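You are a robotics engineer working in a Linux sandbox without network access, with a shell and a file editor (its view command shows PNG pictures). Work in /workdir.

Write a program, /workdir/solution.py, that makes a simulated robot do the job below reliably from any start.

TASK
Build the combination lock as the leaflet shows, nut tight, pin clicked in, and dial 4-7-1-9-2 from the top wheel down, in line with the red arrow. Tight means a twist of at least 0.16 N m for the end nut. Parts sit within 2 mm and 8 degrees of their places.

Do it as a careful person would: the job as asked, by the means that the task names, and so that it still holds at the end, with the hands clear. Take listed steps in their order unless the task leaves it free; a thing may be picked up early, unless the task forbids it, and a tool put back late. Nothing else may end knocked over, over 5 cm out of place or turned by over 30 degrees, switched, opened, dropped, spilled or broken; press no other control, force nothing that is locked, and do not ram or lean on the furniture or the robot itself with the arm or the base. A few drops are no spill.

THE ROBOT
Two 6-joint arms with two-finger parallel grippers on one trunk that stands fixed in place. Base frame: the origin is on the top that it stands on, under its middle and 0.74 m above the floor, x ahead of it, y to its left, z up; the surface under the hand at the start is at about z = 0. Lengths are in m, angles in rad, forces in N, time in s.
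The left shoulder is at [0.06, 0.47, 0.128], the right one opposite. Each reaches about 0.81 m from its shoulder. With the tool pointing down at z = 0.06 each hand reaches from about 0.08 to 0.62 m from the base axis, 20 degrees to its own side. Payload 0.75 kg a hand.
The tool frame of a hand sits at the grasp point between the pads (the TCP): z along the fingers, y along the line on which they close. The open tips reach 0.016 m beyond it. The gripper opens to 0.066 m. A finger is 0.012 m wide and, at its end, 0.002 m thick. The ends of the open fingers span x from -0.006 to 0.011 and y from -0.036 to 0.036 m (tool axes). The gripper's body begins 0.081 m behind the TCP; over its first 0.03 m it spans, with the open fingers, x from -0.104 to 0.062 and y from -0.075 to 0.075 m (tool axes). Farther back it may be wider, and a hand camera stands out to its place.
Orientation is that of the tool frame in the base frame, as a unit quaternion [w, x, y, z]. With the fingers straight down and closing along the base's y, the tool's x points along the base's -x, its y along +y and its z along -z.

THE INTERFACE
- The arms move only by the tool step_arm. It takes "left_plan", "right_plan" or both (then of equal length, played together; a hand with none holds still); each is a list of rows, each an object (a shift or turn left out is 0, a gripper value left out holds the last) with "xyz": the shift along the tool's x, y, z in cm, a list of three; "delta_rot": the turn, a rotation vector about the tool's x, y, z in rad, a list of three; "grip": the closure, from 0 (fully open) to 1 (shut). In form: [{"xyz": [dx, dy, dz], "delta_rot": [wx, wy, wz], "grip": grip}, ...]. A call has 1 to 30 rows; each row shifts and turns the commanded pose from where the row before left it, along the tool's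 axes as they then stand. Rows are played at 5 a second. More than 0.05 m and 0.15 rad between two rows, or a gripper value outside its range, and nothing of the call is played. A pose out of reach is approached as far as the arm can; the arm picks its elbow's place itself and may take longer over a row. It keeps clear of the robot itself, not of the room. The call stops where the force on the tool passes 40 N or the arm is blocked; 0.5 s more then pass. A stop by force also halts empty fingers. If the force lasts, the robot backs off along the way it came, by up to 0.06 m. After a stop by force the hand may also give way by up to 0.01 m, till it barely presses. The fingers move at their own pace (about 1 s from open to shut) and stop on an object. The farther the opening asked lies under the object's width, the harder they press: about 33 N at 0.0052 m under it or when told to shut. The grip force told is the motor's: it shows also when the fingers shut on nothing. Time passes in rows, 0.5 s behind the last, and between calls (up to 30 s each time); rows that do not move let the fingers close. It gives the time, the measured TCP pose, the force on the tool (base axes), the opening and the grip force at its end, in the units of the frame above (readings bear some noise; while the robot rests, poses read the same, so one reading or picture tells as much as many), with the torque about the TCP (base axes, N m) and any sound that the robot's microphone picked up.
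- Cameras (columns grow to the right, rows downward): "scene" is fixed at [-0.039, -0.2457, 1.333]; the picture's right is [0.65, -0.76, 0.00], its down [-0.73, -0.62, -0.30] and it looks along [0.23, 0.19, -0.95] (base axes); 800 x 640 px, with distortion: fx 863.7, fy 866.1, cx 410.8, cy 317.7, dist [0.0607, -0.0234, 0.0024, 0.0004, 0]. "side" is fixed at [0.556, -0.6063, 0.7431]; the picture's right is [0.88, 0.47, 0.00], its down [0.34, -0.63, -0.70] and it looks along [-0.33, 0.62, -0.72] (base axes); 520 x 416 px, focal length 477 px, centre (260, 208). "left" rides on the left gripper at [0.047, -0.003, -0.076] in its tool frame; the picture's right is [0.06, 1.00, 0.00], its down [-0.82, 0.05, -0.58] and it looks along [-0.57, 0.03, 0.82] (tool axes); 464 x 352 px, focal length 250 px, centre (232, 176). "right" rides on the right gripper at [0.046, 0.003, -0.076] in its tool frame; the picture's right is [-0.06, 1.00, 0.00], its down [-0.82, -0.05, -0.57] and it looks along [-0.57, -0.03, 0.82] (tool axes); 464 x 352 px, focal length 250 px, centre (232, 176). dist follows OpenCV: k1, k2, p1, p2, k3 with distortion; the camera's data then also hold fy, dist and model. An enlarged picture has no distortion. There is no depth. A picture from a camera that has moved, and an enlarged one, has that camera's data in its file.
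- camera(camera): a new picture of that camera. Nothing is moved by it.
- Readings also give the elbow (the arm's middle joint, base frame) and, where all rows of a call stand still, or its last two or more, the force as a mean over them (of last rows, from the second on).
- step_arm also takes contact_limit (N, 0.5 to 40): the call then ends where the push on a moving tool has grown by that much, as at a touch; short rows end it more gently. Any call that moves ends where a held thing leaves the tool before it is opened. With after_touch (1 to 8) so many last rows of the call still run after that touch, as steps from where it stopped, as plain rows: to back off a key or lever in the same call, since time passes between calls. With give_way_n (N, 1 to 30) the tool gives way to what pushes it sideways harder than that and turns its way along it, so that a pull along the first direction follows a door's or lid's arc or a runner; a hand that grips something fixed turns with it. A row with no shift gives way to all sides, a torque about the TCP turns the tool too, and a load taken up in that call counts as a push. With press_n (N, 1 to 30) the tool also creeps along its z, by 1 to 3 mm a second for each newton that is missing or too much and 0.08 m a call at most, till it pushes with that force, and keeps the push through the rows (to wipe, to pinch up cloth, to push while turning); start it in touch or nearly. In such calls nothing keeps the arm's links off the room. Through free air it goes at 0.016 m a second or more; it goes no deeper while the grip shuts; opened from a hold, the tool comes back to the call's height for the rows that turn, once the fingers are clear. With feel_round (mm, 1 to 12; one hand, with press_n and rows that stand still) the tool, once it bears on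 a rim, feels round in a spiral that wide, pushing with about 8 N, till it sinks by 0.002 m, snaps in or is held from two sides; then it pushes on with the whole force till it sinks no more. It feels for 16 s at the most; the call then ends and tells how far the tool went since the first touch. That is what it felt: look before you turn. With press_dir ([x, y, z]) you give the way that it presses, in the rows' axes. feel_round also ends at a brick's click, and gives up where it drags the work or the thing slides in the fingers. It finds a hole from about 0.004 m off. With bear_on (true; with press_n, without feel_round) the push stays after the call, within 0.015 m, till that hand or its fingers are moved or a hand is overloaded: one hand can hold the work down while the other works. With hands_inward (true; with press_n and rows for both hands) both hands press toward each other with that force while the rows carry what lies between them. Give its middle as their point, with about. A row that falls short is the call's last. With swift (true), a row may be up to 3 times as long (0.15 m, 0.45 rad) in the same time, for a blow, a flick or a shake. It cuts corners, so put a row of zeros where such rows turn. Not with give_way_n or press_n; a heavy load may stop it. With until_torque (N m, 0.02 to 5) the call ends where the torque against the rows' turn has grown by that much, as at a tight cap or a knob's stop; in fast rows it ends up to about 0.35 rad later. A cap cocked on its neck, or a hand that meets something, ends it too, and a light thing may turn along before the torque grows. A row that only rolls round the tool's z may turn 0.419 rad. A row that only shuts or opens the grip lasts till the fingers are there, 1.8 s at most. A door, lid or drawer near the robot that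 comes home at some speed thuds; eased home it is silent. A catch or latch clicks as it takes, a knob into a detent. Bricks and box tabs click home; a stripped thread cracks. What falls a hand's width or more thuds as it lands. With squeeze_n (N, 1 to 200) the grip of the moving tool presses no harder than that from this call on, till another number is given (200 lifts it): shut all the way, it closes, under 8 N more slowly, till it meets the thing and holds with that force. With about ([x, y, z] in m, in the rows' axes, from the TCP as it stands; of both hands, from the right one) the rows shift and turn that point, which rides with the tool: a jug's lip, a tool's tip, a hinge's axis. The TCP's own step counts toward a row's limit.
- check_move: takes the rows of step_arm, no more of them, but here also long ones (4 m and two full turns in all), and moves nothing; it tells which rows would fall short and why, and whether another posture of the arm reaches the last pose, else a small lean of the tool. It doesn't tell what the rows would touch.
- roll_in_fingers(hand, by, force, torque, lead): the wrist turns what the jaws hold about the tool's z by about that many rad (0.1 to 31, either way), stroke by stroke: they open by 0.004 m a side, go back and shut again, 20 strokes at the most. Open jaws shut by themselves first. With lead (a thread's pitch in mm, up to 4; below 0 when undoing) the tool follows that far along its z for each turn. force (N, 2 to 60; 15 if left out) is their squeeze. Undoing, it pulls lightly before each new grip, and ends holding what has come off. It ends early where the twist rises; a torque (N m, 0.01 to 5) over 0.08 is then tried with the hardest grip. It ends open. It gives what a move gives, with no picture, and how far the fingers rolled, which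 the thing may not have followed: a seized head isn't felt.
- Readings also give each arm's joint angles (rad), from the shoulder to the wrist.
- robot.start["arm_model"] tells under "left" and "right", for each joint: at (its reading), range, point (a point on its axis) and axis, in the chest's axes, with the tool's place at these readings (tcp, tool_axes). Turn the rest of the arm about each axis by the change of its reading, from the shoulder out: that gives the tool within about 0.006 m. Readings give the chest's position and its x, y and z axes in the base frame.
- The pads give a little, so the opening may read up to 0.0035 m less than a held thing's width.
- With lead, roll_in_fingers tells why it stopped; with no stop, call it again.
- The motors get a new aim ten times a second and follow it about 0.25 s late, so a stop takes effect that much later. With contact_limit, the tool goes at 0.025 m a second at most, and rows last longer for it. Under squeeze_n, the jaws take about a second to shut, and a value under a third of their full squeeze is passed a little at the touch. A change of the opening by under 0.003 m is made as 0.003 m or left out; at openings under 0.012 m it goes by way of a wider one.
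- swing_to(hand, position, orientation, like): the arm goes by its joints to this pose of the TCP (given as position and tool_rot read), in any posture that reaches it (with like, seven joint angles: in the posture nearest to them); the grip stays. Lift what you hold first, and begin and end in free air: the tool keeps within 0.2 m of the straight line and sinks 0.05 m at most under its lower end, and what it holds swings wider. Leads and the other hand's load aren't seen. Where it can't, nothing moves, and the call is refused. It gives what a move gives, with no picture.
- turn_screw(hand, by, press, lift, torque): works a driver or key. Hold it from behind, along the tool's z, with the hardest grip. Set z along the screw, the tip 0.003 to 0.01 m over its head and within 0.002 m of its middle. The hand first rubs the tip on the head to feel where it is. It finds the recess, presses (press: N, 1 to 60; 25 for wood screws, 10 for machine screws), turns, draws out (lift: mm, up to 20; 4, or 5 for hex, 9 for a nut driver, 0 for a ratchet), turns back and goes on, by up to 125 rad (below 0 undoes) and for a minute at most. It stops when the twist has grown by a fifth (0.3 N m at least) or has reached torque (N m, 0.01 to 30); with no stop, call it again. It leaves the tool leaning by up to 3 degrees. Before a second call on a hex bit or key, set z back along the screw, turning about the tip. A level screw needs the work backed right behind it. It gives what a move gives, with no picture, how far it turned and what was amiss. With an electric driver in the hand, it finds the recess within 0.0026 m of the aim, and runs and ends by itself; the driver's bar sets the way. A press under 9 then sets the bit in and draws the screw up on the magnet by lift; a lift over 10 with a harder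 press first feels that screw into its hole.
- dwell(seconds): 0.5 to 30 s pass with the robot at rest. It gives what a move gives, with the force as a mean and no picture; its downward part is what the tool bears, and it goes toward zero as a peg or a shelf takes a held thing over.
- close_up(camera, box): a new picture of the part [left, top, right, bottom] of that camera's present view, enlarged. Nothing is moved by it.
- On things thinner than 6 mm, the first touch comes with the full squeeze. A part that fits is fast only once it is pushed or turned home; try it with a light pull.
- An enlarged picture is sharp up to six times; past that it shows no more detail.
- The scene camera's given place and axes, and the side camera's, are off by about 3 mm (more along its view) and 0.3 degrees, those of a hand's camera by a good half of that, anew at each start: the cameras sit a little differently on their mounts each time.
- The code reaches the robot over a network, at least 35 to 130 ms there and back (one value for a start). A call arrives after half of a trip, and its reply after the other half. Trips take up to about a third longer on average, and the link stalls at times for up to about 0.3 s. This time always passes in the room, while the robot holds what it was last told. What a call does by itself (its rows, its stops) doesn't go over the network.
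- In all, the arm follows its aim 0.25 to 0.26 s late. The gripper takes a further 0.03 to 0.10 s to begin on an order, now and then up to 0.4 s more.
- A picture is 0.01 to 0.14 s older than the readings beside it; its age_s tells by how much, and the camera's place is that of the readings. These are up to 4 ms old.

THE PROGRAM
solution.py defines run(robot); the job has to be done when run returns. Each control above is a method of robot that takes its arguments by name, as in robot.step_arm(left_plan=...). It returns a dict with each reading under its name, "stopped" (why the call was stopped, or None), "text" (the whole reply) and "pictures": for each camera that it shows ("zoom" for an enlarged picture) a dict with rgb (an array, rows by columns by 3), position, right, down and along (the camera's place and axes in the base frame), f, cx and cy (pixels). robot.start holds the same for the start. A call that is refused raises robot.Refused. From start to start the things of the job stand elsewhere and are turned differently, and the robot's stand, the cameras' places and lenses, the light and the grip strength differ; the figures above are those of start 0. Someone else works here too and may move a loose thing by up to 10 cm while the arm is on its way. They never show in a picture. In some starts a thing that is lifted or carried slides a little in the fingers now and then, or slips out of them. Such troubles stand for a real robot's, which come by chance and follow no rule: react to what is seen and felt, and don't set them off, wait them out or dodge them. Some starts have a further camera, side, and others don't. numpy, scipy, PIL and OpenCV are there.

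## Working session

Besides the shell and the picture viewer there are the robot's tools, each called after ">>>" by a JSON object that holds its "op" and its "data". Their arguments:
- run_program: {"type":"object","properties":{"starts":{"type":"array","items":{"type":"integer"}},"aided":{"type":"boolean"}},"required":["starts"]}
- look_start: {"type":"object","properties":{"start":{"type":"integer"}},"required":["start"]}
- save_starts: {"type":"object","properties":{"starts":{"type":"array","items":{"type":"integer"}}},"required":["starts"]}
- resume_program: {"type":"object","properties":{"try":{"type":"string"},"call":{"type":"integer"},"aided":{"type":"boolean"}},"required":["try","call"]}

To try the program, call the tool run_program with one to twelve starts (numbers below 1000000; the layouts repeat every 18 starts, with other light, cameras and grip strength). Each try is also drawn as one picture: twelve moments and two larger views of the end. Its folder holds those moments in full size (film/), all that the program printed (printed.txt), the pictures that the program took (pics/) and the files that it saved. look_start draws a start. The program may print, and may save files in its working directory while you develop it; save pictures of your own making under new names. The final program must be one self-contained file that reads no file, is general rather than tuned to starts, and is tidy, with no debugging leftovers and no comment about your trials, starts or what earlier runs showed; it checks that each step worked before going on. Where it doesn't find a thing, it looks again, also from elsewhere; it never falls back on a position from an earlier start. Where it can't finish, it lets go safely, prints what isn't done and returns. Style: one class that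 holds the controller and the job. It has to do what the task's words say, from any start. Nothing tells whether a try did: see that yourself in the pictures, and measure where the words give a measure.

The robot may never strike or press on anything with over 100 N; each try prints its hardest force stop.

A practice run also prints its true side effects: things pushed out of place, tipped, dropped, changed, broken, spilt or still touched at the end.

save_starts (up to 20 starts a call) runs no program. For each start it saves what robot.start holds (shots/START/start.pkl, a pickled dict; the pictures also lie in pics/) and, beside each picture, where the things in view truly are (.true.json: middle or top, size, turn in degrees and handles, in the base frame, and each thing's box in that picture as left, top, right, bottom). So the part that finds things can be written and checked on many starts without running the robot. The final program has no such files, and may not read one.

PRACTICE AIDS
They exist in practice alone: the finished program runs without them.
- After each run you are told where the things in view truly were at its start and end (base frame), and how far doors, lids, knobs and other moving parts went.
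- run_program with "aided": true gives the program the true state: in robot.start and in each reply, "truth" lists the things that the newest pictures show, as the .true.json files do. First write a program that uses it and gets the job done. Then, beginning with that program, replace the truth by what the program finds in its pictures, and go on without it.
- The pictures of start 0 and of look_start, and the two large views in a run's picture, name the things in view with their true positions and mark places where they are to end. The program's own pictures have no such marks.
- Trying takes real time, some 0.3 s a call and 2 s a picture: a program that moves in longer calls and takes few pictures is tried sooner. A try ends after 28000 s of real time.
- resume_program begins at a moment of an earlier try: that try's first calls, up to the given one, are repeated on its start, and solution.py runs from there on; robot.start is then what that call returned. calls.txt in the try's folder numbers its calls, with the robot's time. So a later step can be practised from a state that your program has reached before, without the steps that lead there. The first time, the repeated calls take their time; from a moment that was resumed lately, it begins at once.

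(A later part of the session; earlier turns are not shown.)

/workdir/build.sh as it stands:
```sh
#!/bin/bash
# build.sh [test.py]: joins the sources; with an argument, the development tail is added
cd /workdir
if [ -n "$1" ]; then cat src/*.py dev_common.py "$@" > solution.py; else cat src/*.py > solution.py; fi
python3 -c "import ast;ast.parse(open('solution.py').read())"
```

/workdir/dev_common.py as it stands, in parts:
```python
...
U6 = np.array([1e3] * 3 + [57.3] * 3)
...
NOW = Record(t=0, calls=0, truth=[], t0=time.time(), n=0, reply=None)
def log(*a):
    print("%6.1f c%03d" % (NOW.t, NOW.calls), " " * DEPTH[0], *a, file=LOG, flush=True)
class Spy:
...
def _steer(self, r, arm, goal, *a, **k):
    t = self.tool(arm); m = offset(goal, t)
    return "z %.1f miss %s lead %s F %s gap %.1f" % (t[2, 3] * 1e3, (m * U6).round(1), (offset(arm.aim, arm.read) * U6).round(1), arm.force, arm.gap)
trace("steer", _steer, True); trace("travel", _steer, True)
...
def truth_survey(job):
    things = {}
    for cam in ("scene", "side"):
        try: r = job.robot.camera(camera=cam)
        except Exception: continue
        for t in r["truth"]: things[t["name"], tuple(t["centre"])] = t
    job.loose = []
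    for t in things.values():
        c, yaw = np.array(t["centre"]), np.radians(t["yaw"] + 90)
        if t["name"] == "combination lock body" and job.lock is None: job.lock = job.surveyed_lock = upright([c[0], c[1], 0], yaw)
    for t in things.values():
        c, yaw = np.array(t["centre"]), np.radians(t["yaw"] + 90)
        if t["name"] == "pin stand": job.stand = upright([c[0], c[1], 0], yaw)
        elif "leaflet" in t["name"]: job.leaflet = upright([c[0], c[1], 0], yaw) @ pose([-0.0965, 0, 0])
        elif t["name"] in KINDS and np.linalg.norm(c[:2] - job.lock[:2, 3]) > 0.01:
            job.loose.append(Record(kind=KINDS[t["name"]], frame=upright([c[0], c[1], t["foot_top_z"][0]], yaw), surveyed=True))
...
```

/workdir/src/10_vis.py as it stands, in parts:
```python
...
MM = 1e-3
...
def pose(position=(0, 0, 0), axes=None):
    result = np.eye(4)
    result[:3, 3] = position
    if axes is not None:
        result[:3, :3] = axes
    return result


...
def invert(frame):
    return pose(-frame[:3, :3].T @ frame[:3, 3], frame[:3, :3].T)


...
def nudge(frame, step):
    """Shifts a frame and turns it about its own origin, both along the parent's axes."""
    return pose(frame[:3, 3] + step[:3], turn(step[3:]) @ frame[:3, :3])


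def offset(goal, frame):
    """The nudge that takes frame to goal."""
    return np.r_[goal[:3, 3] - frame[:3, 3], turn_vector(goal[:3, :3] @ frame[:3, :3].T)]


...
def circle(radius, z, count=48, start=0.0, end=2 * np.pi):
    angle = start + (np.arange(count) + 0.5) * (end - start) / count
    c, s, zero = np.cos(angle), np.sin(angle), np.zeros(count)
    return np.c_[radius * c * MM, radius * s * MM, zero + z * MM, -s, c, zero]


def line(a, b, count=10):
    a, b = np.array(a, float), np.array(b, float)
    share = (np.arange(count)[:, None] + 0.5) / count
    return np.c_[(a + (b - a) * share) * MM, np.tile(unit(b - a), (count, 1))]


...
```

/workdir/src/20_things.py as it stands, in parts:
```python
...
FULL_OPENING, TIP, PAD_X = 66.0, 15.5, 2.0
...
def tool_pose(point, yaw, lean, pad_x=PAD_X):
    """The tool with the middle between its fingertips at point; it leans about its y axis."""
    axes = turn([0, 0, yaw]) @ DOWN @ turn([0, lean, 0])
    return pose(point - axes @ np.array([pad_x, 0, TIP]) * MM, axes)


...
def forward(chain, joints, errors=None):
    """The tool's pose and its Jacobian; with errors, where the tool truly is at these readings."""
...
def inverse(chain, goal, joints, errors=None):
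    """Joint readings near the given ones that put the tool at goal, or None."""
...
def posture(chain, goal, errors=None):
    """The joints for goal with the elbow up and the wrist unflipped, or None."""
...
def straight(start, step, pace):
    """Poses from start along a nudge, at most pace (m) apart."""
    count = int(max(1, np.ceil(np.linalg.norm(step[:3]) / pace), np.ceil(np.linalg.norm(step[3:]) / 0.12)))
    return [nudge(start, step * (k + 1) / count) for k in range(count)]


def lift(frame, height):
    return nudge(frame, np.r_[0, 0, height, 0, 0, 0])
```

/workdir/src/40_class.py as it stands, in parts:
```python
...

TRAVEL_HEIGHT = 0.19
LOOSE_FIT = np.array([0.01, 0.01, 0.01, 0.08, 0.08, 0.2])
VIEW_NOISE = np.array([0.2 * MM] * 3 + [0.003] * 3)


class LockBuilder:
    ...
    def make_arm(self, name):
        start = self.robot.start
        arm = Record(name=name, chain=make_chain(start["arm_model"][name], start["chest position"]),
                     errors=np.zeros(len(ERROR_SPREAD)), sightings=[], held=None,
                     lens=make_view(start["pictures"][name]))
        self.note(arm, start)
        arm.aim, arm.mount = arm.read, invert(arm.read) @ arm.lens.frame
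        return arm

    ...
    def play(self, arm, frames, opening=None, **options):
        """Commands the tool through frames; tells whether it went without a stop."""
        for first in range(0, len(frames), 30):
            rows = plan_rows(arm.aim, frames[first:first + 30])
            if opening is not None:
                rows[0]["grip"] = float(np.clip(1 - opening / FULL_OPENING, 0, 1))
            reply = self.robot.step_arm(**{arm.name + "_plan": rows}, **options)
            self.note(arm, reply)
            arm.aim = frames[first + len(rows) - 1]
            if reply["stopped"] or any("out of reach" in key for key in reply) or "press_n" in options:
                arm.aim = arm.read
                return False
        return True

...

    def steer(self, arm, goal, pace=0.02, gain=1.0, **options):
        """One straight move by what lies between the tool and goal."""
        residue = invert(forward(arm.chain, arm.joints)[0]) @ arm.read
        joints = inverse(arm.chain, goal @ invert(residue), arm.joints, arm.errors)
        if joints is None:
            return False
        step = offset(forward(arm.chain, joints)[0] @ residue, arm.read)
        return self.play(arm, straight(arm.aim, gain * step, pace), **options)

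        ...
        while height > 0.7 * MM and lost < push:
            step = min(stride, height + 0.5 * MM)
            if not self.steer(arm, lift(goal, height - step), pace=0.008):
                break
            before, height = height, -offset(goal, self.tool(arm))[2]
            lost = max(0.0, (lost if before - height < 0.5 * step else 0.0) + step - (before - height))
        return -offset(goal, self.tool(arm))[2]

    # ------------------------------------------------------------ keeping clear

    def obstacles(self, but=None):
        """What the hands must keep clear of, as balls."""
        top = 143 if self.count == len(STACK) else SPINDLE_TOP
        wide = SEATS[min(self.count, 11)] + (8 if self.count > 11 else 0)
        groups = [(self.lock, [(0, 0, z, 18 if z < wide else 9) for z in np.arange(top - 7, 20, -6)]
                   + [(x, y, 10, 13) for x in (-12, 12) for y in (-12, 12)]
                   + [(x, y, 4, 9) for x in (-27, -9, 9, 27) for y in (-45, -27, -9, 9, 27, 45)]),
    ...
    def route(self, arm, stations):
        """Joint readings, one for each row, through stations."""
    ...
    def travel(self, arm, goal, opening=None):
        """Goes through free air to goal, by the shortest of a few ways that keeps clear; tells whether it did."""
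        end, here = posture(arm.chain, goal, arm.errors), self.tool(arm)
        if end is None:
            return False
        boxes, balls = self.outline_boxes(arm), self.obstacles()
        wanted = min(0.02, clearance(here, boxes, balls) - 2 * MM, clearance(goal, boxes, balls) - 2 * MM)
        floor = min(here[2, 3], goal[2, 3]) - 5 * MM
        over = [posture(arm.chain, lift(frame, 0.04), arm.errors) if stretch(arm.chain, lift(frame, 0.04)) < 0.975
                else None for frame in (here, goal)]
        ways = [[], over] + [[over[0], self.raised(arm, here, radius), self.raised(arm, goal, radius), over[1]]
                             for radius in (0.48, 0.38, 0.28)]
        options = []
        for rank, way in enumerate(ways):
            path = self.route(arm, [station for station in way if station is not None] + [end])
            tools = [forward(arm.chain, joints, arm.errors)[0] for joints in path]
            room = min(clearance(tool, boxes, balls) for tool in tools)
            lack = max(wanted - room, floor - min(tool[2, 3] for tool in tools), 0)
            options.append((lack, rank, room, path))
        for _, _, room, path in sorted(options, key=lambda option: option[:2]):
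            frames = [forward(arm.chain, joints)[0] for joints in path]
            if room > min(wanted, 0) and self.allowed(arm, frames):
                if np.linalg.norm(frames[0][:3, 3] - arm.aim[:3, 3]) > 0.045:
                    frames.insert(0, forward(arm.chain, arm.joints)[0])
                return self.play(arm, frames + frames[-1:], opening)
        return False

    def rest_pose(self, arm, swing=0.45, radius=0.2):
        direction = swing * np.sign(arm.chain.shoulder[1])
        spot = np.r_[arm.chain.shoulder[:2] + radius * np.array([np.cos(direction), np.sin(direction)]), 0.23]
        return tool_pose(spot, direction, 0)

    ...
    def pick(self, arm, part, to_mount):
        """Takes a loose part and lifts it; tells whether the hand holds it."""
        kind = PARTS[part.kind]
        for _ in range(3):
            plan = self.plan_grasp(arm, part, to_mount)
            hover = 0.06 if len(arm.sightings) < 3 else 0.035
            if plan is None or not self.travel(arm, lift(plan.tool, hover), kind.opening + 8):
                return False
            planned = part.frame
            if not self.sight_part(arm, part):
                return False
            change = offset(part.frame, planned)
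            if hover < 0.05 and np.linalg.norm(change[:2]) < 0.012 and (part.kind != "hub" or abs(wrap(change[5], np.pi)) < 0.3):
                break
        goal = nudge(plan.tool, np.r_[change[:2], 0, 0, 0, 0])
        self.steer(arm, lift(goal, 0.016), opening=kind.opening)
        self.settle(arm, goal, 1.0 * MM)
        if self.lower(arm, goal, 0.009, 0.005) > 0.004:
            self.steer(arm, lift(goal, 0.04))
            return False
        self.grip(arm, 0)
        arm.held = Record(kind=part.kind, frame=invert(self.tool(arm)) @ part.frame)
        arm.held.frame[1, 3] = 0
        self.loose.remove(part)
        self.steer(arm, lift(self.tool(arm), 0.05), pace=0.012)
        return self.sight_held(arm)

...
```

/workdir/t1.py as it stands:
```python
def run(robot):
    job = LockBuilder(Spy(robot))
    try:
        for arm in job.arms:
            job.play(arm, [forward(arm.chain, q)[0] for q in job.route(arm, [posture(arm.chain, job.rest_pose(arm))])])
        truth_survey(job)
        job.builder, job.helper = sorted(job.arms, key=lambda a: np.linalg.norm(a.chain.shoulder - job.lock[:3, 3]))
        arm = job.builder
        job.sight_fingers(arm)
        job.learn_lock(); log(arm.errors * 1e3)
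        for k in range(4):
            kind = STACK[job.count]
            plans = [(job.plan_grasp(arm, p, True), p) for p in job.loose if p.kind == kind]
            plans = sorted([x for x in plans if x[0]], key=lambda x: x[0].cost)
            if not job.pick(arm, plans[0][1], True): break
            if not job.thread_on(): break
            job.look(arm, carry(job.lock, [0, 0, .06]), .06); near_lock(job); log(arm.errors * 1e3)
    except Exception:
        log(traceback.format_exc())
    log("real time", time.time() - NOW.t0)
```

>>> {"op": "run_program", "data": {"starts": [3,8], "aided": true}}

```text
start 3: the program ran to its end; ended at 8 s after 4 calls; force stops 0; side effects: none; picture: runs/008_start3/film.png
truly, at the start (base frame, m): wheel hub middle [0.399, 0.168, 0.006], turned 69.0 degrees; number wheel middle [0.272, -0.544, 0.004], turned -40.0 degrees; wheel hub middle [0.379, 0.018, 0.006], turned -96.0 degrees; number wheel middle [0.403, -0.456, 0.004], turned -36.0 degrees; wheel hub middle [0.253, -0.013, 0.006], turned -84.0 degrees; number wheel middle [0.331, -0.468, 0.004], turned -56.0 degrees; wheel hub middle [0.406, 0.073, 0.006], turned -74.0 degrees; number wheel middle [0.417, -0.042, 0.004], turned 140.0 degrees; wheel hub middle [0.515, 0.128, 0.006], turned -107.0 degrees; number wheel middle [0.415, -0.219, 0.004], turned 36.0 degrees; thrust collar middle [0.246, -0.139, 0.004], turned 8.0 degrees; end nut middle [0.342, 0.085, 0.005], turned -44.0 degrees; locking pin middle [0.381, -0.346, 0.044], turned -77.0 degrees; combination lock body middle [0.318, -0.13, 0.063], turned -90.0 degrees; pin stand middle [0.381, -0.346, 0.017], turned -77.0 degrees; combination lock leaflet middle [0.574, -0.145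, 0.133], turned -88.0 degrees
truly, at the end (base frame, m): wheel hub middle [0.399, 0.168, 0.006], turned 69.0 degrees; number wheel middle [0.272, -0.544, 0.004], turned -40.0 degrees; wheel hub middle [0.379, 0.018, 0.006], turned -96.0 degrees; number wheel middle [0.403, -0.456, 0.004], turned -36.0 degrees; wheel hub middle [0.253, -0.013, 0.006], turned -84.0 degrees; number wheel middle [0.331, -0.468, 0.004], turned -56.0 degrees; wheel hub middle [0.406, 0.073, 0.006], turned -74.0 degrees; number wheel middle [0.417, -0.042, 0.004], turned 140.0 degrees; wheel hub middle [0.515, 0.128, 0.006], turned -107.0 degrees; number wheel middle [0.415, -0.219, 0.004], turned 36.0 degrees; thrust collar middle [0.246, -0.139, 0.004], turned 8.0 degrees; end nut middle [0.342, 0.085, 0.005], turned -44.0 degrees; locking pin middle [0.381, -0.346, 0.044], turned -77.0 degrees; pin stand middle [0.381, -0.346, 0.017], turned -77.0 degrees

start 8: the program ran to its end; ended at 5 s after 4 calls; force stops 0; side effects: none; picture: runs/008_start8/film.png
truly, at the start (base frame, m): wheel hub middle [0.012, 0.128, 0.006], turned 13.0 degrees; number wheel middle [0.161, -0.093, 0.004], turned -138.0 degrees; wheel hub middle [0.175, -0.027, 0.006], turned -130.0 degrees; number wheel middle [0.226, -0.449, 0.004], turned -162.0 degrees; wheel hub middle [0.316, -0.017, 0.006], turned -64.0 degrees; number wheel middle [0.347, -0.155, 0.004], turned -145.0 degrees; wheel hub middle [0.097, 0.109, 0.006], turned -120.0 degrees; number wheel middle [0.229, -0.245, 0.004], turned -173.0 degrees; wheel hub middle [0.336, 0.068, 0.006], turned -167.0 degrees; number wheel middle [0.179, -0.177, 0.004], turned 29.0 degrees; thrust collar middle [0.41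, -0.172, 0.004], turned -95.0 degrees; end nut middle [0.293, 0.191, 0.005], turned -178.0 degrees; locking pin middle [0.307, -0.299, 0.044], turned -58.0 degrees; pin stand middle [0.307, -0.299, 0.017], turned -58.0 degrees; combination lock body middle [0.268, -0.13, 0.063], turned -90.0 degrees; combination lock leaflet middle [0.547, -0.126, 0.133], turned -90.0 degrees
truly, at the end (base frame, m): wheel hub middle [0.012, 0.128, 0.006], turned 13.0 degrees; number wheel middle [0.161, -0.093, 0.004], turned -138.0 degrees; wheel hub middle [0.175, -0.027, 0.006], turned -130.0 degrees; number wheel middle [0.226, -0.449, 0.004], turned -162.0 degrees; wheel hub middle [0.316, -0.017, 0.006], turned -64.0 degrees; number wheel middle [0.347, -0.155, 0.004], turned -145.0 degrees; wheel hub middle [0.097, 0.109, 0.006], turned -120.0 degrees; number wheel middle [0.229, -0.245, 0.004], turned -173.0 degrees; wheel hub middle [0.336, 0.068, 0.006], turned -167.0 degrees; number wheel middle [0.179, -0.177, 0.004], turned 29.0 degrees; thrust collar middle [0.41, -0.172, 0.004], turned -95.0 degrees; end nut middle [0.293, 0.191, 0.005], turned -178.0 degrees; locking pin middle [0.307, -0.299, 0.044], turned -58.0 degrees; pin stand middle [0.307, -0.299, 0.017], turned -58.0 degrees
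```

```bash
cd /workdir; cat runs/008_start3/log.txt; cat runs/008_start8/log.txt; ls -la --time-style=full-iso runs/008_start*/log.txt; cat runs/008_start3/calls.txt | cut -c1-300
```

```text
   7.6 c004  Traceback (most recent call last):
  File "solution.py", line 1012, in run
    truth_survey(job)
    ~~~~~~~~~~~~^^^^^
  File "solution.py", line 1001, in truth_survey
    elif t["name"] in KINDS and np.linalg.norm(c[:2] - job.lock[:2, 3]) > 0.01:
                                                       ~~~~~~~~^^^^^^^
TypeError: 'NoneType' object is not subscriptable

   7.6 c004  real time 5.185560941696167
   4.4 c004  Traceback (most recent call last):
  File "solution.py", line 1012, in run
    truth_survey(job)
    ~~~~~~~~~~~~^^^^^
  File "solution.py", line 1001, in truth_survey
    elif t["name"] in KINDS and np.linalg.norm(c[:2] - job.lock[:2, 3]) > 0.01:
                                                       ~~~~~~~~^^^^^^^
TypeError: 'NoneType' object is not subscriptable

   4.4 c004  real time 3.2085070610046387
-rw-r--r-- 1 agent agent 424 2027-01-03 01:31:40.359460679 +0000 runs/008_start3/log.txt
-rw-r--r-- 1 agent agent 425 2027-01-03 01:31:38.155460586 +0000 runs/008_start8/log.txt
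1 5.0 s step_arm
2 7.6 s step_arm
3 7.7 s camera
4 7.8 s camera
```

View /workdir/runs/008_start3/film.png

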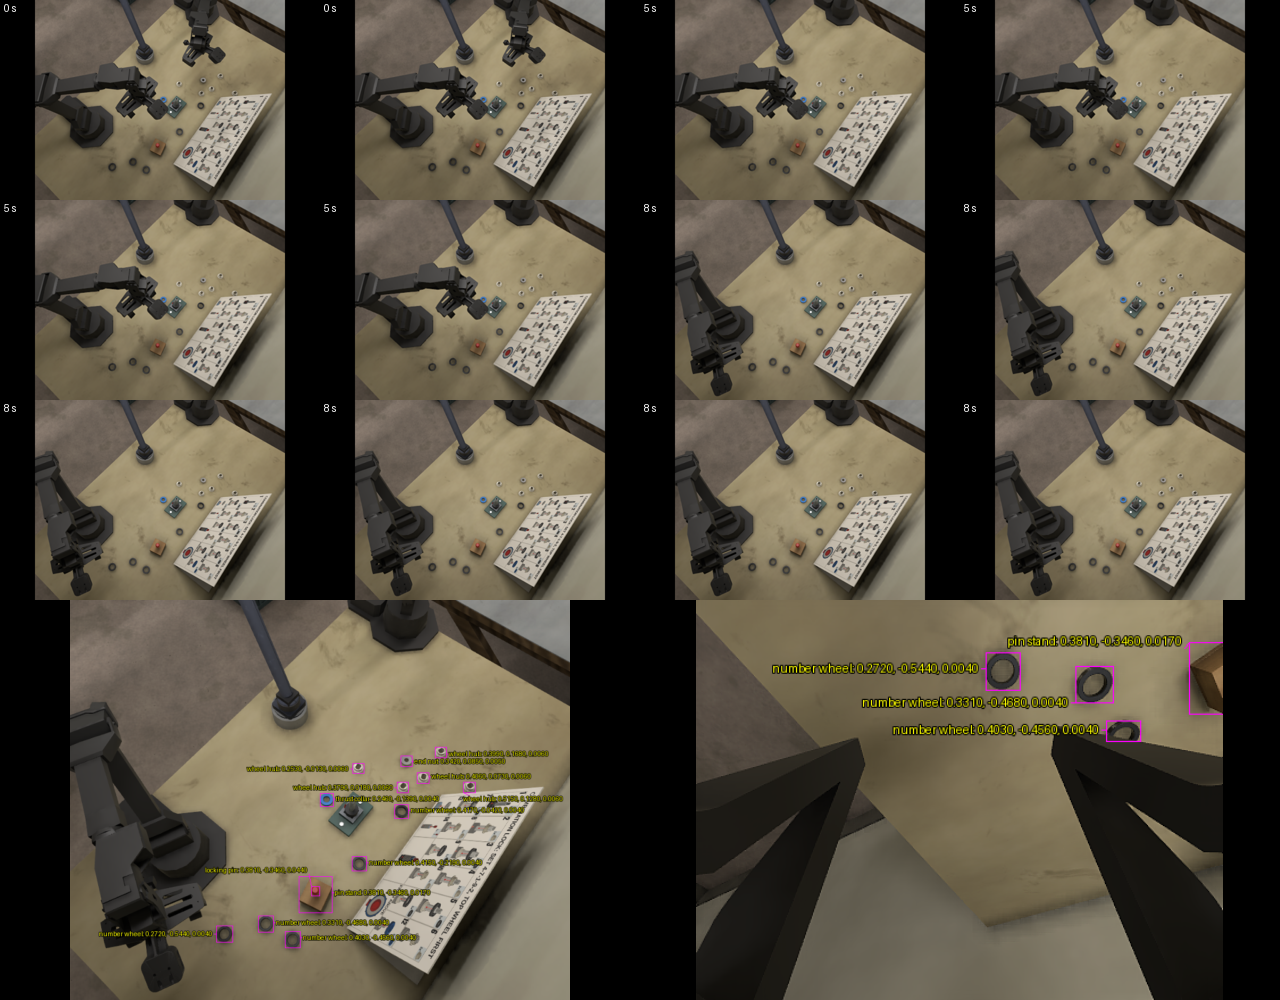

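```bash
cd /workdir && python3 - <<'EOF'
s=open('dev_common.py').read()
s=s.replace('''    things = {}
    for cam''','''    things = {(t["name"], tuple(t["centre"])): t for t in job.robot.start["truth"] if "combination" in t["name"]}
    for cam''')
open('dev_common.py','w').write(s)
EOF
./build.sh t1.py
```

```text
(no output)
```

>>> {"op": "run_program", "data": {"starts": [3,8], "aided": true}}

```text
start 3: the program ran to its end; ended at 37 s after 32 calls; force stops 0; side effects: none; picture: runs/009_start3/film.png
truly, at the start (base frame, m): wheel hub middle [0.399, 0.168, 0.006], turned 69.0 degrees; number wheel middle [0.272, -0.544, 0.004], turned -40.0 degrees; wheel hub middle [0.379, 0.018, 0.006], turned -96.0 degrees; number wheel middle [0.403, -0.456, 0.004], turned -36.0 degrees; wheel hub middle [0.253, -0.013, 0.006], turned -84.0 degrees; number wheel middle [0.331, -0.468, 0.004], turned -56.0 degrees; wheel hub middle [0.406, 0.073, 0.006], turned -74.0 degrees; number wheel middle [0.417, -0.042, 0.004], turned 140.0 degrees; wheel hub middle [0.515, 0.128, 0.006], turned -107.0 degrees; number wheel middle [0.415, -0.219, 0.004], turned 36.0 degrees; thrust collar middle [0.246, -0.139, 0.004], turned 8.0 degrees; end nut middle [0.342, 0.085, 0.005], turned -44.0 degrees; locking pin middle [0.381, -0.346, 0.044], turned -77.0 degrees; combination lock body middle [0.318, -0.13, 0.063], turned -90.0 degrees; pin stand middle [0.381, -0.346, 0.017], turned -77.0 degrees; combination lock leaflet middle [0.574, -0.145, 0.133], turned -88.0 degrees
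truly, at the end (base frame, m): wheel hub middle [0.399, 0.168, 0.006], turned 69.0 degrees; number wheel middle [0.272, -0.544, 0.004], turned -40.0 degrees; wheel hub middle [0.379, 0.018, 0.006], turned -96.0 degrees; number wheel middle [0.403, -0.456, 0.004], turned -36.0 degrees; wheel hub middle [0.253, -0.013, 0.006], turned -84.0 degrees; number wheel middle [0.331, -0.468, 0.004], turned -56.0 degrees; wheel hub middle [0.406, 0.073, 0.006], turned -74.0 degrees; number wheel middle [0.417, -0.042, 0.004], turned 140.0 degrees; wheel hub middle [0.515, 0.128, 0.006], turned -107.0 degrees; number wheel middle [0.415, -0.219, 0.004], turned 36.0 degrees; thrust collar middle [0.246, -0.139, 0.004], turned 8.0 degrees; end nut middle [0.342, 0.085, 0.005], turned -44.0 degrees; locking pin middle [0.381, -0.346, 0.044], turned -77.0 degrees; combination lock body middle [0.318, -0.13, 0.063], turned -90.0 degrees; combination lock leaflet middle [0.574, -0.145, 0.133], turned -88.0 degrees; pin stand middle [0.381, -0.346, 0.017], turned -77.0 degrees

start 8: the program ran to its end; ended at 32 s after 32 calls; force stops 0; side effects: none; picture: runs/009_start8/film.png
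truly, at the start (base frame, m): wheel hub middle [0.012, 0.128, 0.006], turned 13.0 degrees; number wheel middle [0.161, -0.093, 0.004], turned -138.0 degrees; wheel hub middle [0.175, -0.027, 0.006], turned -130.0 degrees; number wheel middle [0.226, -0.449, 0.004], turned -162.0 degrees; wheel hub middle [0.316, -0.017, 0.006], turned -64.0 degrees; number wheel middle [0.347, -0.155, 0.004], turned -145.0 degrees; wheel hub middle [0.097, 0.109, 0.006], turned -120.0 degrees; number wheel middle [0.229, -0.245, 0.004], turned -173.0 degrees; wheel hub middle [0.336, 0.068, 0.006], turned -167.0 degrees; number wheel middle [0.179, -0.177, 0.004], turned 29.0 degrees; thrust collar middle [0.41, -0.172, 0.004], turned -95.0 degrees; end nut middle [0.293, 0.191, 0.005], turned -178.0 degrees; locking pin middle [0.307, -0.299, 0.044], turned -58.0 degrees; pin stand middle [0.307, -0.299, 0.017], turned -58.0 degrees; combination lock body middle [0.268, -0.13, 0.063], turned -90.0 degrees; combination lock leaflet middle [0.547, -0.126, 0.133], turned -90.0 degrees
truly, at the end (base frame, m): wheel hub middle [0.012, 0.128, 0.006], turned 13.0 degrees; number wheel middle [0.161, -0.093, 0.004], turned -138.0 degrees; wheel hub middle [0.175, -0.027, 0.006], turned -130.0 degrees; number wheel middle [0.226, -0.449, 0.004], turned -162.0 degrees; wheel hub middle [0.316, -0.017, 0.006], turned -64.0 degrees; number wheel middle [0.347, -0.155, 0.004], turned -145.0 degrees; wheel hub middle [0.097, 0.109, 0.006], turned -120.0 degrees; number wheel middle [0.229, -0.245, 0.004], turned -173.0 degrees; wheel hub middle [0.336, 0.068, 0.006], turned -167.0 degrees; number wheel middle [0.179, -0.177, 0.004], turned 29.0 degrees; end nut middle [0.293, 0.191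, 0.005], turned -178.0 degrees; locking pin middle [0.307, -0.299, 0.044], turned -58.0 degrees; combination lock body middle [0.268, -0.13, 0.063], turned -90.0 degrees; combination lock leaflet middle [0.547, -0.126, 0.133], turned -90.0 degrees; pin stand middle [0.307, -0.299, 0.017], turned -58.0 degrees
```

```bash
cd /workdir; cut -c1-210 runs/009_start3/log.txt | head -150
```

```text
   7.6 c005  sight_fingers -> None sup 0.81/80 d001 [ 1.26  1.43  1.57 -0.67  0.43 -0.09]
   7.6 c005  learn_lock
  12.0 c007   travel -> True z 185.0 miss [ 0.1  2.   0.5  0.6 -0.2  0.2] lead [ 0.1  2.   0.5  0.6 -0.2  0.2] F [-3.4 -5.1 -1.2] gap 66.1
  12.0 c008   sight_lock -> [319.3 -130.9 0.0] sup 0.85/239 0.85/239 d002 res [ 0.01 -0.01  0.03 -0.02 -0.06 -0.06] local [-0.    0.    0.    0.02  0.04  0.02]
  15.2 c010   travel -> True z 159.7 miss [-1.   4.4  0.9  0.5  0.2  0.1] lead [-0.9  4.4  1.   0.5  0.2  0.1] F [-4.4 -7.  -3.3] gap 66.1
  15.2 c011   sight_lock -> [319.3 -130.3 0.1] sup 0.92/268 0.92/268 d003 res [ 0.04  0.01 -0.03  0.01 -0.07 -0.01] local [-0.04 -0.01  0.05 -0.01  0.06  0.01]
  19.6 c013   travel -> True z 156.2 miss [-0.  -1.9  4.4  1.1 -0.2 -0.3] lead [-0.  -1.8  4.5  1.1 -0.3 -0.4] F [5.1 5.8 0.5] gap 66.1
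  19.6 c014   sight_lock -> [319.4 -130.1 -0.2] sup 0.83/245 0.83/245 d004 res [ 0.07 -0.12  0.37 -0.09 -0.07  0.08] local [-0.05  0.05 -0.22  0.08  0.05 -0.03]
  22.5 c016   travel -> True z 141.0 miss [-2.4  1.   2.1  0.6  0.1  0.1] lead [-2.4  1.1  2.1  0.6  0.1  0.1] F [ 4.2  4.  -0.3] gap 66.1
  22.5 c017   sight_lock -> [319.8 -130.0 -0.0] sup 0.79/191 0.79/191 d005 res [ 0.07 -0.13  0.17  0.27 -0.07  0.13] local [-0.12  0.02 -0.05 -0.17  0.   -0.02]
  25.2 c019   travel -> True z 149.2 miss [ 0.5  2.6  1.3  0.6 -0.  -0.5] lead [ 0.6  2.6  1.3  0.6 -0.1 -0.5] F [-4.9 -7.4 -3.3] gap 66.1
  25.2 c020   sight_lock -> [319.9 -130.2 -0.0] sup 0.91/256 0.90/256 d006 res [-0.03  0.06  0.01 -0.16 -0.08 -0.06] local [ 0.04 -0.07 -0.03  0.15  0.07  0.04]
  25.2 c020  [ 28.09   8.85  -2.22 -67.98 -17.19  23.46  -3.67   5.67   7.24  -1.82   0.08  -0.25   1.44   1.43   1.55  -0.73   1.93   1.23]
  25.2 c020  plan_grasp -> None 
  25.2 c020  plan_grasp -> cost 0.45 
  25.2 c020  plan_grasp -> cost 0.03 
  25.2 c020  plan_grasp -> cost 1.77 
  25.2 c020  plan_grasp -> None 
  25.2 c020  pick right hub True
  25.2 c020   plan_grasp -> cost 0.03 
  28.5 c022   travel -> True z 54.7 miss [-3.1 -1.  -2.  -0.   0.4 -0.1] lead [-3.1 -0.9 -1.9 -0.   0.4 -0.1] F [1.4 1.3 1.6] gap 36.1
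  28.5 c023   sight_part -> True sup 0.97/136 0.95/136 d007 res [ 0.48  0.25 -0.13  0.47 -0.84  0.03] [252.6 -13.2 0.0] yaw 6.7
  29.7 c024   steer -> True z 33.4 miss [-1.8  1.   0.3 -0.   0.3  0.1] lead [-4.5  0.6 -1.1 -0.   0.8 -0. ] F [1.1 0.1 2.2] gap 28.1
  29.7 c024   settle right [254.1 -11.9 17.7] 0.0010
  30.5 c025    steer -> True z 31.9 miss [-0.6  1.5  1.5  0.2 -0.1  0.2] lead [-5.1  2.1  0.3  0.2  0.7  0.2] F [-0.6 -3.3  1.2] gap 28.1
  31.3 c026    steer -> True z 30.5 miss [-0.3  2.5  1.4  0.5 -0.2  0.2] lead [-5.3  4.5  1.7  0.8  0.4  0.4] F [-2.7 -7.9  0.8] gap 28.1
  32.1 c027    steer -> True z 30.5 miss [-0.3  1.1  0.   0.4 -0.3  0.2] lead [-5.5  5.5  1.7  1.2  0.1  0.6] F [ -3.3 -10.    0.8] gap 28.1
  32.9 c028    steer -> True z 29.8 miss [-0.7 -2.8  0.7 -0.5  0.2  0.1] lead [-6.3  2.7  2.5  0.7  0.3  0.8] F [-0.1 -1.5 -0.3] gap 28.1
  33.8 c029    steer -> True z 29.0 miss [ 0.4 -2.   0.7 -0.4 -0.  -0.2] lead [-6.   0.8  3.2  0.2  0.4  0.6] F [2.9 3.8 1.7] gap 28.1
  34.6 c030    steer -> True z 28.0 miss [ 1.5  2.1  1.   0.8 -0.3 -0.3] lead [-4.3  2.8  4.1  1.   0.1  0.2] F [-0.8 -3.2 -0.3] gap 28.1
  34.6 c030   settle -> False 
  34.6 c030   lower right [254.1 -11.9 17.7] 0.0090 0.0050
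  35.6 c031    steer -> True z 24.3 miss [-0.3 -2.8 -5.2 -0.7  0.2 -0.3] lead [-4.6  0.  -1.1  0.3  0.3 -0.1] F [1.8 0.5 1.1] gap 28.1
  35.6 c031   lower -> 0.0066 
  36.5 c032   steer -> True z 41.2 miss [ 2.1  5.7 16.5  1.8 -0.6  0.1] lead [-2.4  5.5 15.4  2.1 -0.3  0.1] F [ 1.2  0.9 -4.5] gap 28.1
  36.5 c032  pick -> False 
  36.5 c032  real time 22.44732427597046
```

```bash
cd /workdir && cat > t2.py <<'EOF'
def run(robot):
    job = LockBuilder(Spy(robot)); D=[]
    try:
        for arm in job.arms:
            job.play(arm, [forward(arm.chain, q)[0] for q in job.route(arm, [posture(arm.chain, job.rest_pose(arm))])])
        truth_survey(job)
        job.builder, job.helper = sorted(job.arms, key=lambda a: np.linalg.norm(a.chain.shoulder - job.lock[:3, 3]))
        arm = job.builder; rng=np.random.default_rng(1)
        job.travel(arm, tool_pose(job.lock[:3,3]+[0,0,0.15], 0.8, 0))
        q0=inverse(arm.chain,arm.aim,arm.joints); q=q0.copy()
        def go(q,tag,extra=0,n=1):
            F=forward(arm.chain,q)[0]; st=offset(F,arm.aim)
            job.play(arm,[nudge(arm.aim,st*(k+1)/n) for k in range(n)]+[F]*extra); D.append((tag,q.copy(),arm.joints,arm.read,arm.force,NOW.reply[arm.name+'_wrist_torque'],NOW.t))
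        for k in range(4): go(q,'still')
        for k in range(12):
            q[5]+=0.002*(-1)**k; go(q,'roll')
        for k in range(6):
            q[5]+=0.002*(-1)**k; go(q,'roll+5',5)
        for j,st in((4,.003),(2,.003),(1,.003),(3,.004),(0,.002),(5,.004)):
            for sg,n in((1,12),(-1,20),(1,8)):
                for k in range(n):
                    q[j]+=sg*st; go(q,'j%d'%j)
        pickle.dump((arm.chain.__dict__,D),open('D.pkl','wb'))
    except Exception:
        log(traceback.format_exc())
    log("real time", time.time() - NOW.t0)
EOF
./build.sh t2.py
```

```text
(no output)
```

>>> {"op": "run_program", "data": {"starts": [3,10], "aided": true}}

```text
start 3: the program ran to its end; ended at 225 s after 268 calls; force stops 0; side effects: none; picture: runs/010_start3/film.png
truly, at the start (base frame, m): wheel hub middle [0.399, 0.168, 0.006], turned 69.0 degrees; number wheel middle [0.272, -0.544, 0.004], turned -40.0 degrees; wheel hub middle [0.379, 0.018, 0.006], turned -96.0 degrees; number wheel middle [0.403, -0.456, 0.004], turned -36.0 degrees; wheel hub middle [0.253, -0.013, 0.006], turned -84.0 degrees; number wheel middle [0.331, -0.468, 0.004], turned -56.0 degrees; wheel hub middle [0.406, 0.073, 0.006], turned -74.0 degrees; number wheel middle [0.417, -0.042, 0.004], turned 140.0 degrees; wheel hub middle [0.515, 0.128, 0.006], turned -107.0 degrees; number wheel middle [0.415, -0.219, 0.004], turned 36.0 degrees; thrust collar middle [0.246, -0.139, 0.004], turned 8.0 degrees; end nut middle [0.342, 0.085, 0.005], turned -44.0 degrees; locking pin middle [0.381, -0.346, 0.044], turned -77.0 degrees; combination lock body middle [0.318, -0.13, 0.063], turned -90.0 degrees; pin stand middle [0.381, -0.346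, 0.017], turned -77.0 degrees; combination lock leaflet middle [0.574, -0.145, 0.133], turned -88.0 degrees
truly, at the end (base frame, m): wheel hub middle [0.399, 0.168, 0.006], turned 69.0 degrees; number wheel middle [0.272, -0.544, 0.004], turned -40.0 degrees; wheel hub middle [0.379, 0.018, 0.006], turned -96.0 degrees; number wheel middle [0.403, -0.456, 0.004], turned -36.0 degrees; wheel hub middle [0.253, -0.013, 0.006], turned -84.0 degrees; number wheel middle [0.331, -0.468, 0.004], turned -56.0 degrees; wheel hub middle [0.406, 0.073, 0.006], turned -74.0 degrees; number wheel middle [0.417, -0.042, 0.004], turned 140.0 degrees; wheel hub middle [0.515, 0.128, 0.006], turned -107.0 degrees; number wheel middle [0.415, -0.219, 0.004], turned 36.0 degrees; thrust collar middle [0.246, -0.139, 0.004], turned 8.0 degrees; end nut middle [0.342, 0.085, 0.005], turned -44.0 degrees; locking pin middle [0.381, -0.346, 0.044], turned -77.0 degrees; combination lock body middle [0.318, -0.13, 0.063], turned -90.0 degrees; combination lock leaflet middle [0.574, -0.145, 0.133], turned -88.0 degrees; pin stand middle [0.381, -0.346, 0.017], turned -77.0 degrees

start 10: the program ran to its end; ended at 236 s after 268 calls; force stops 0; side effects: none; picture: runs/010_start10/film.png
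truly, at the start (base frame, m): wheel hub middle [0.404, 0.261, 0.006], turned -63.0 degrees; number wheel middle [0.537, -0.288, 0.004], turned 149.0 degrees; wheel hub middle [0.449, 0.348, 0.006], turned -126.0 degrees; number wheel middle [0.412, 0.014, 0.004], turned -14.0 degrees; wheel hub middle [0.168, -0.025, 0.006], turned 25.0 degrees; number wheel middle [0.089, -0.313, 0.004], turned 165.0 degrees; wheel hub middle [0.384, 0.149, 0.006], turned -26.0 degrees; number wheel middle [0.411, -0.31, 0.004], turned -153.0 degrees; wheel hub middle [0.277, 0.347, 0.006], turned 81.0 degrees; number wheel middle [0.232, -0.247, 0.004], turned -9.0 degrees; thrust collar middle [0.315, 0.252, 0.004], turned 176.0 degrees; end nut middle [0.28, -0.076, 0.005], turned -137.0 degrees; locking pin middle [0.366, -0.22, 0.044], turned -78.0 degrees; pin stand middle [0.366, -0.22, 0.017], turned -78.0 degrees; combination lock body middle [0.318, 0.02, 0.063], turned -90.0 degrees; combination lock leaflet middle [0.589, 0.035, 0.133], turned -88.0 degrees
truly, at the end (base frame, m): wheel hub middle [0.404, 0.261, 0.006], turned -63.0 degrees; number wheel middle [0.537, -0.288, 0.004], turned 149.0 degrees; wheel hub middle [0.449, 0.348, 0.006], turned -126.0 degrees; number wheel middle [0.412, 0.014, 0.004], turned -14.0 degrees; wheel hub middle [0.168, -0.025, 0.006], turned 25.0 degrees; number wheel middle [0.089, -0.313, 0.004], turned 165.0 degrees; wheel hub middle [0.384, 0.149, 0.006], turned -26.0 degrees; number wheel middle [0.411, -0.31, 0.004], turned -153.0 degrees; wheel hub middle [0.277, 0.347, 0.006], turned 81.0 degrees; number wheel middle [0.232, -0.247, 0.004], turned -9.0 degrees; thrust collar middle [0.315, 0.252, 0.004], turned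 176.0 degrees; end nut middle [0.28, -0.076, 0.005], turned -137.0 degrees; locking pin middle [0.366, -0.22, 0.044], turned -78.0 degrees; combination lock body middle [0.318, 0.02, 0.063], turned -90.0 degrees; combination lock leaflet middle [0.589, 0.035, 0.133], turned -88.0 degrees; pin stand middle [0.366, -0.22, 0.017], turned -78.0 degrees
```

```bash
cd /workdir; cat > plot.py <<'EOF'
import cv2,numpy as np
COL=[(0,0,255),(0,160,0),(255,0,0),(0,160,200),(200,0,200),(120,120,0)]
def plot(series,w=1500,h=170,title='',x=None,dots=True):
    im=np.full((h,w,3),255,np.uint8);a=np.concatenate([np.ravel(s) for s in series]);lo,hi=np.nanmin(a),np.nanmax(a);hi+=1e-9
    Y=lambda v:int(h-8-(v-lo)/(hi-lo)*(h-16))
    st=10**np.floor(np.log10((hi-lo)/2));st*=(1 if (hi-lo)/st<8 else 2 if (hi-lo)/st<16 else 5)
    for v in np.arange(np.ceil(lo/st),np.floor(hi/st)+1)*st:
        cv2.line(im,(40,Y(v)),(w,Y(v)),(150,)*3 if abs(v)<1e-9 else (225,)*3);cv2.putText(im,'%g'%v,(2,Y(v)+4),0,.35,(0,0,0))
    for k,s in enumerate(series):
        xs=np.arange(len(s)) if x is None else np.array(x);xs=(45+(xs-xs.min())/(np.ptp(xs)+1e-9)*(w-55)).astype(int)
        P=np.array([(i,Y(v)) for i,v in zip(xs,s)]);cv2.polylines(im,[P],False,COL[k%6],1,cv2.LINE_AA)
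        if dots:
            for p in P: cv2.circle(im,tuple(p.tolist()),2,COL[k%6],-1)
    cv2.putText(im,title,(50,12),0,.45,(0,0,0));cv2.line(im,(0,h-1),(w,h-1),(0,0,0));return im
EOF
python3 - <<'EOF'
import pickle,numpy as np,cv2
from plot import plot
c,D=pickle.load(open('runs/010_start3/D.pkl','rb'))
qa=np.array([d[1] for d in D]);qr=np.array([d[2] for d in D]);F=np.array([d[4] for d in D])
ims=[plot([(qa[:,j]-qa[0,j])*1e3,(qr[:,j]-qa[0,j])*1e3],title='joint %d'%j,h=150) for j in range(6)]+[plot(list(F.T),title='F',h=130)]
cv2.imwrite('v/a.png',np.vstack(ims));print(qa[0])
EOF
```

```text
[9.20954797e-01 2.48468828e-01 1.45232849e+00 1.28270216e-04
 1.44169434e+00 1.20165219e-01]
```

View /workdir/v/a.png

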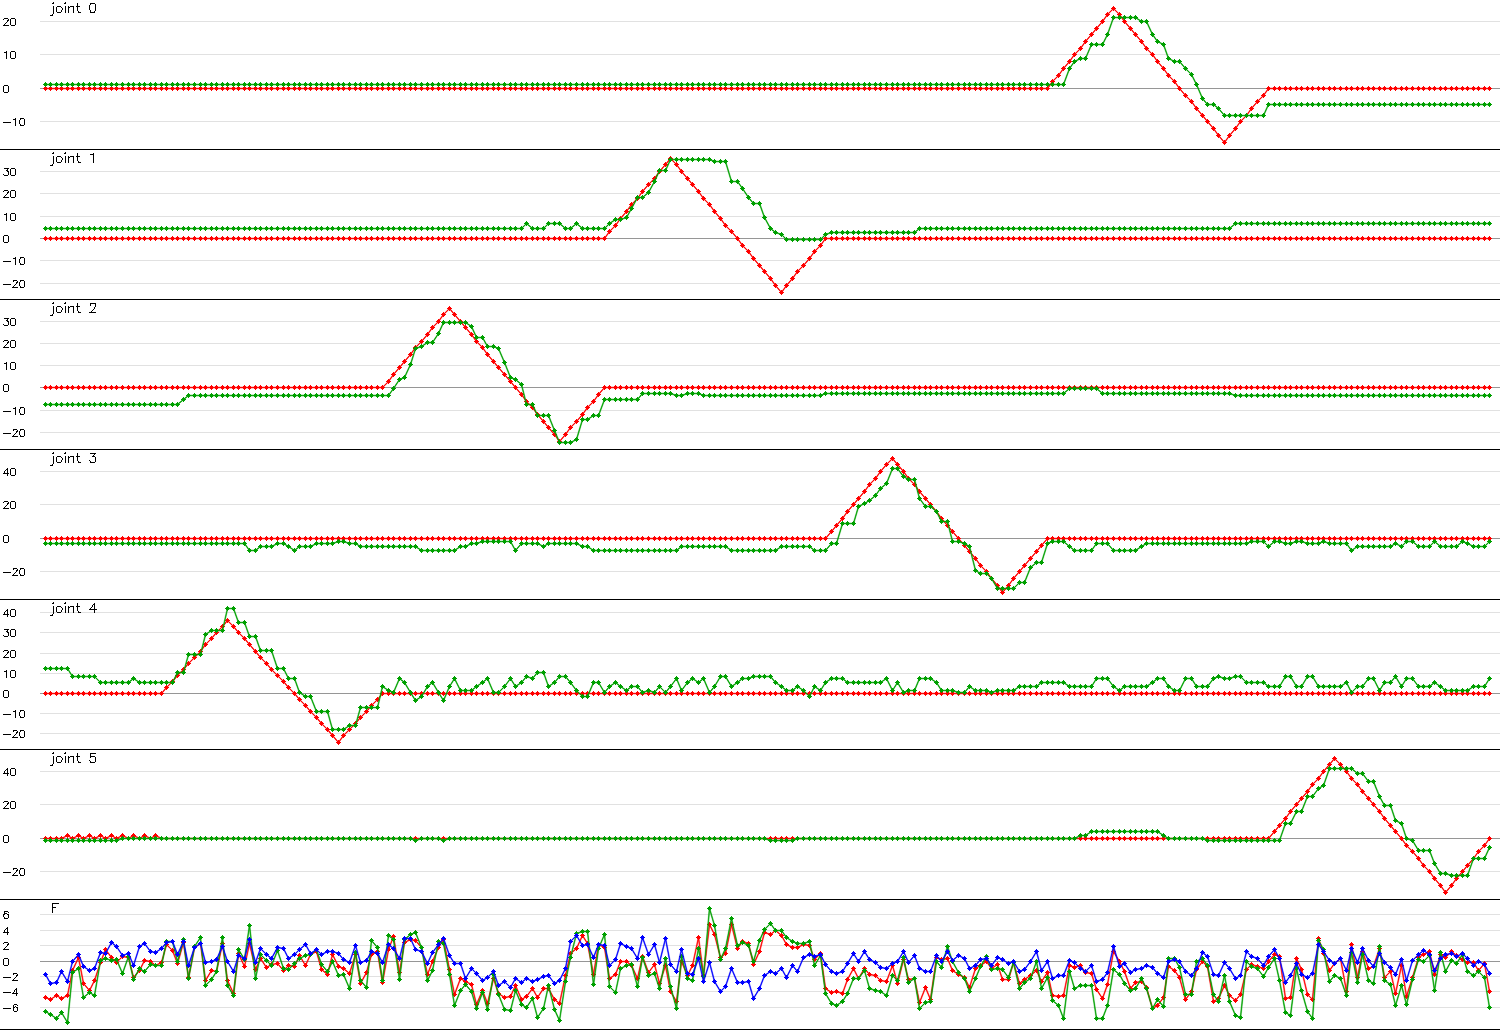

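```bash
cd /workdir && python3 - <<'EOF'
import pickle,numpy as np
from scipy.optimize import minimize
from scipy.stats import norm
for r in('010_start3','010_start10'):
    c,D=pickle.load(open(f'runs/{r}/D.pkl','rb'))
    qa=np.array([d[1] for d in D])[22:]*1e3;qr=np.array([d[2] for d in D])[22:]*1e3;print(r,qa[0].round())
    for j in range(6):
        a,q0,q1=qa[1:,j],qr[:-1,j],qr[1:,j]
        def nll(x):
            c,b,s=x;s=abs(s)+.01;up=q1-q0>.5;dn=q1-q0<-.5
            p=np.where(up,norm.pdf(q1-(a+c-b),0,s),np.where(dn,norm.pdf(q1-(a+c+b),0,s),norm.cdf(q0+.5-(a+c-b),0,s)-norm.cdf(q0-.5-(a+c+b),0,s)))
            return -np.log(np.maximum(p,0)+1e-4).sum()
        x=minimize(nll,[np.median(q1-a),4,3],method='Nelder-Mead').x;print(j,'offset %.1f b %.1f sigma %.1f'%tuple(x))
    e=(qr-qa)[130:,4];print('wrist std',e.std(),'autocorr',np.corrcoef(e[1:],e[:-1])[0,1])
EOF
python3 - <<'EOF'
s=open('/workdir/src/40_class.py').read()
a=s.index('    def steer(self');b=s.index('    # ------------------------------------------------------------ keeping clear')
s=s[:a]+'''    def drive(self, arm, path, opening=None, **options):
        """Leads the joints along path; their aims run ahead by what weight and friction take."""
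        start, way, aims = arm.joints, np.zeros(6), []
        for before, joints in zip([start] + path, path):
            way = np.where(abs(joints - before) > 2e-4, np.sign(joints - before), way)
            aims.append(joints + arm.sag + way * DEAD_BAND)
        if not self.play(arm, [forward(arm.chain, aim)[0] for aim in aims], opening, **options):
            return False
        lead = aims[-1] - arm.joints
        moved = (abs(arm.joints - start) > 0.0015) & (way != 0)
        sag = np.where(moved, lead - way * DEAD_BAND, np.clip(arm.sag, lead - DEAD_BAND, lead + DEAD_BAND))
        arm.sag = np.clip(arm.sag + (0.5 if len(path) < 6 else 0.8) * (sag - arm.sag), -0.06, 0.06)
        return True

    def steer(self, arm, goal, pace=0.015, **options):
        """One straight move to goal; stiff joints that would barely move rest, and the wrist makes up for them."""
        here, residue = self.tool(arm), invert(forward(arm.chain, arm.joints)[0]) @ arm.read
        path = [arm.joints]
        for frame in straight(here, offset(goal, here), pace):
            path.append(inverse(arm.chain, frame @ invert(residue), path[-1], arm.errors))
            if path[-1] is None:
                return False
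        change = path[-1] - arm.joints
        resting = abs(change) < LEAST_STEP
        tool, jacobian = forward(arm.chain, path[-1], arm.errors)
        point = [0, 0, TIP * MM] if arm.held is None else arm.held.frame[:3, 3]
        jacobian[:3] += np.cross(jacobian[3:].T, tool[:3, :3] @ point).T
        jacobian *= np.array([1, 1, 0.3, 0.02, 0.02, 0.05])[:, None]
        instead = -change * resting
        instead[~resting] = np.linalg.lstsq(jacobian[:, ~resting], -jacobian @ instead, rcond=None)[0]
        return self.drive(arm, [joints + instead * k / (len(path) - 1) for k, joints in enumerate(path)][1:], **options)

    def settle(self, arm, goal, within=0.6 * MM, tries=6):
        """Brings the tool sideways onto goal, at the height that it has."""
        for _ in range(tries):
            miss = self.miss(arm, goal)
            if np.linalg.norm(miss[:2]) < within and abs(miss[3:]).max() < 0.025:
                return True
            self.steer(arm, lift(goal, -miss[2]))
        return False

    def miss(self, arm, goal):
        """What lies between the tool and goal, at the held part or else at the fingertips."""
        point = pose([0, 0, TIP * MM] if arm.held is None else arm.held.frame[:3, 3])
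        return offset(goal @ point, self.tool(arm) @ point)

    def lower(self, arm, goal, stride=0.012):
        """Goes down to goal until it is there or has twice been held up; gives the height left."""
        height, stalls = -self.miss(arm, goal)[2], 0
        while height > 0.8 * MM and stalls < 2:
            step = min(stride, height)
            if not self.steer(arm, lift(goal, height - step), pace=0.006):
                break
            before, height = height, -self.miss(arm, goal)[2]
            stalls = stalls + 1 if before - height < 0.35 * step else 0
        return -self.miss(arm, goal)[2]

'''+s[b:]
s=s.replace('''                if np.linalg.norm(frames[0][:3, 3] - arm.aim[:3, 3]) > 0.045:
                    frames.insert(0, forward(arm.chain, arm.joints)[0])
                return self.play(arm, frames + frames[-1:], opening)''','''                return self.drive(arm, [(arm.joints + path[0]) / 2] + path + path[-1:], opening)''')
s=s.replace('sightings=[], held=None,','sag=np.zeros(6), sightings=[], held=None,')
s=s.replace('''TRAVEL_HEIGHT = 0.19
''','''TRAVEL_HEIGHT = 0.19
DEAD_BAND = np.array([4, 10, 5, 2, 1, 7]) * 1e-3
LEAST_STEP = np.array([5, 12, 5, 0, 0, 8]) * 1e-3
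''')
s=s.replace("self.lower(arm, goal, 0.009, 0.005)","self.lower(arm, goal, 0.009)")
s=s.replace('''                arm.aim = arm.read
                return False''','''                arm.aim, arm.sag = arm.read, np.zeros(6)
                return False''')
open('/workdir/src/40_class.py','w').write(s)
s=open('/workdir/dev_common.py').read()
s=s.replace('''m = offset(goal, t)
    return "z %.1f miss %s lead %s F %s gap %.1f" % (t[2, 3] * 1e3, (m * U6).round(1), (offset(arm.aim, arm.read) * U6).round(1), arm.force, arm.gap)''','''m = self.miss(arm, goal)
    return "z %.1f miss %s sag %s F %s gap %.1f" % (t[2, 3] * 1e3, (m * U6).round(1), (arm.sag * 1e3).round().astype(int), arm.force, arm.gap)''')
open('/workdir/dev_common.py','w').write(s)
EOF
./build.sh t1.py
```

```text
010_start3 [ 921.  248. 1452.    0. 1445.  120.]
0 offset 0.3 b 6.7 sigma 1.7
1 offset 12.3 b 12.7 sigma 2.7
2 offset -2.1 b 5.2 sigma 2.7
3 offset -4.5 b 3.7 sigma 3.2
4 offset 4.1 b 2.3 sigma 3.9
5 offset 0.4 b 7.9 sigma 4.0
wrist std 2.3912547278685556 autocorr 0.5005782918149468
010_start10 [1.046e+03 6.030e+02 8.870e+02 1.000e+00 1.653e+03 1.845e+03]
0 offset 0.2 b 6.6 sigma 1.8
1 offset 13.4 b 16.5 sigma 4.1
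2 offset -7.9 b 8.6 sigma 8.0
3 offset 0.4 b 6.2 sigma 4.1
4 offset 6.0 b 3.1 sigma 5.8
5 offset -0.3 b 6.6 sigma 3.7
wrist std 3.4334884556681726 autocorr 0.6987430560411482
```

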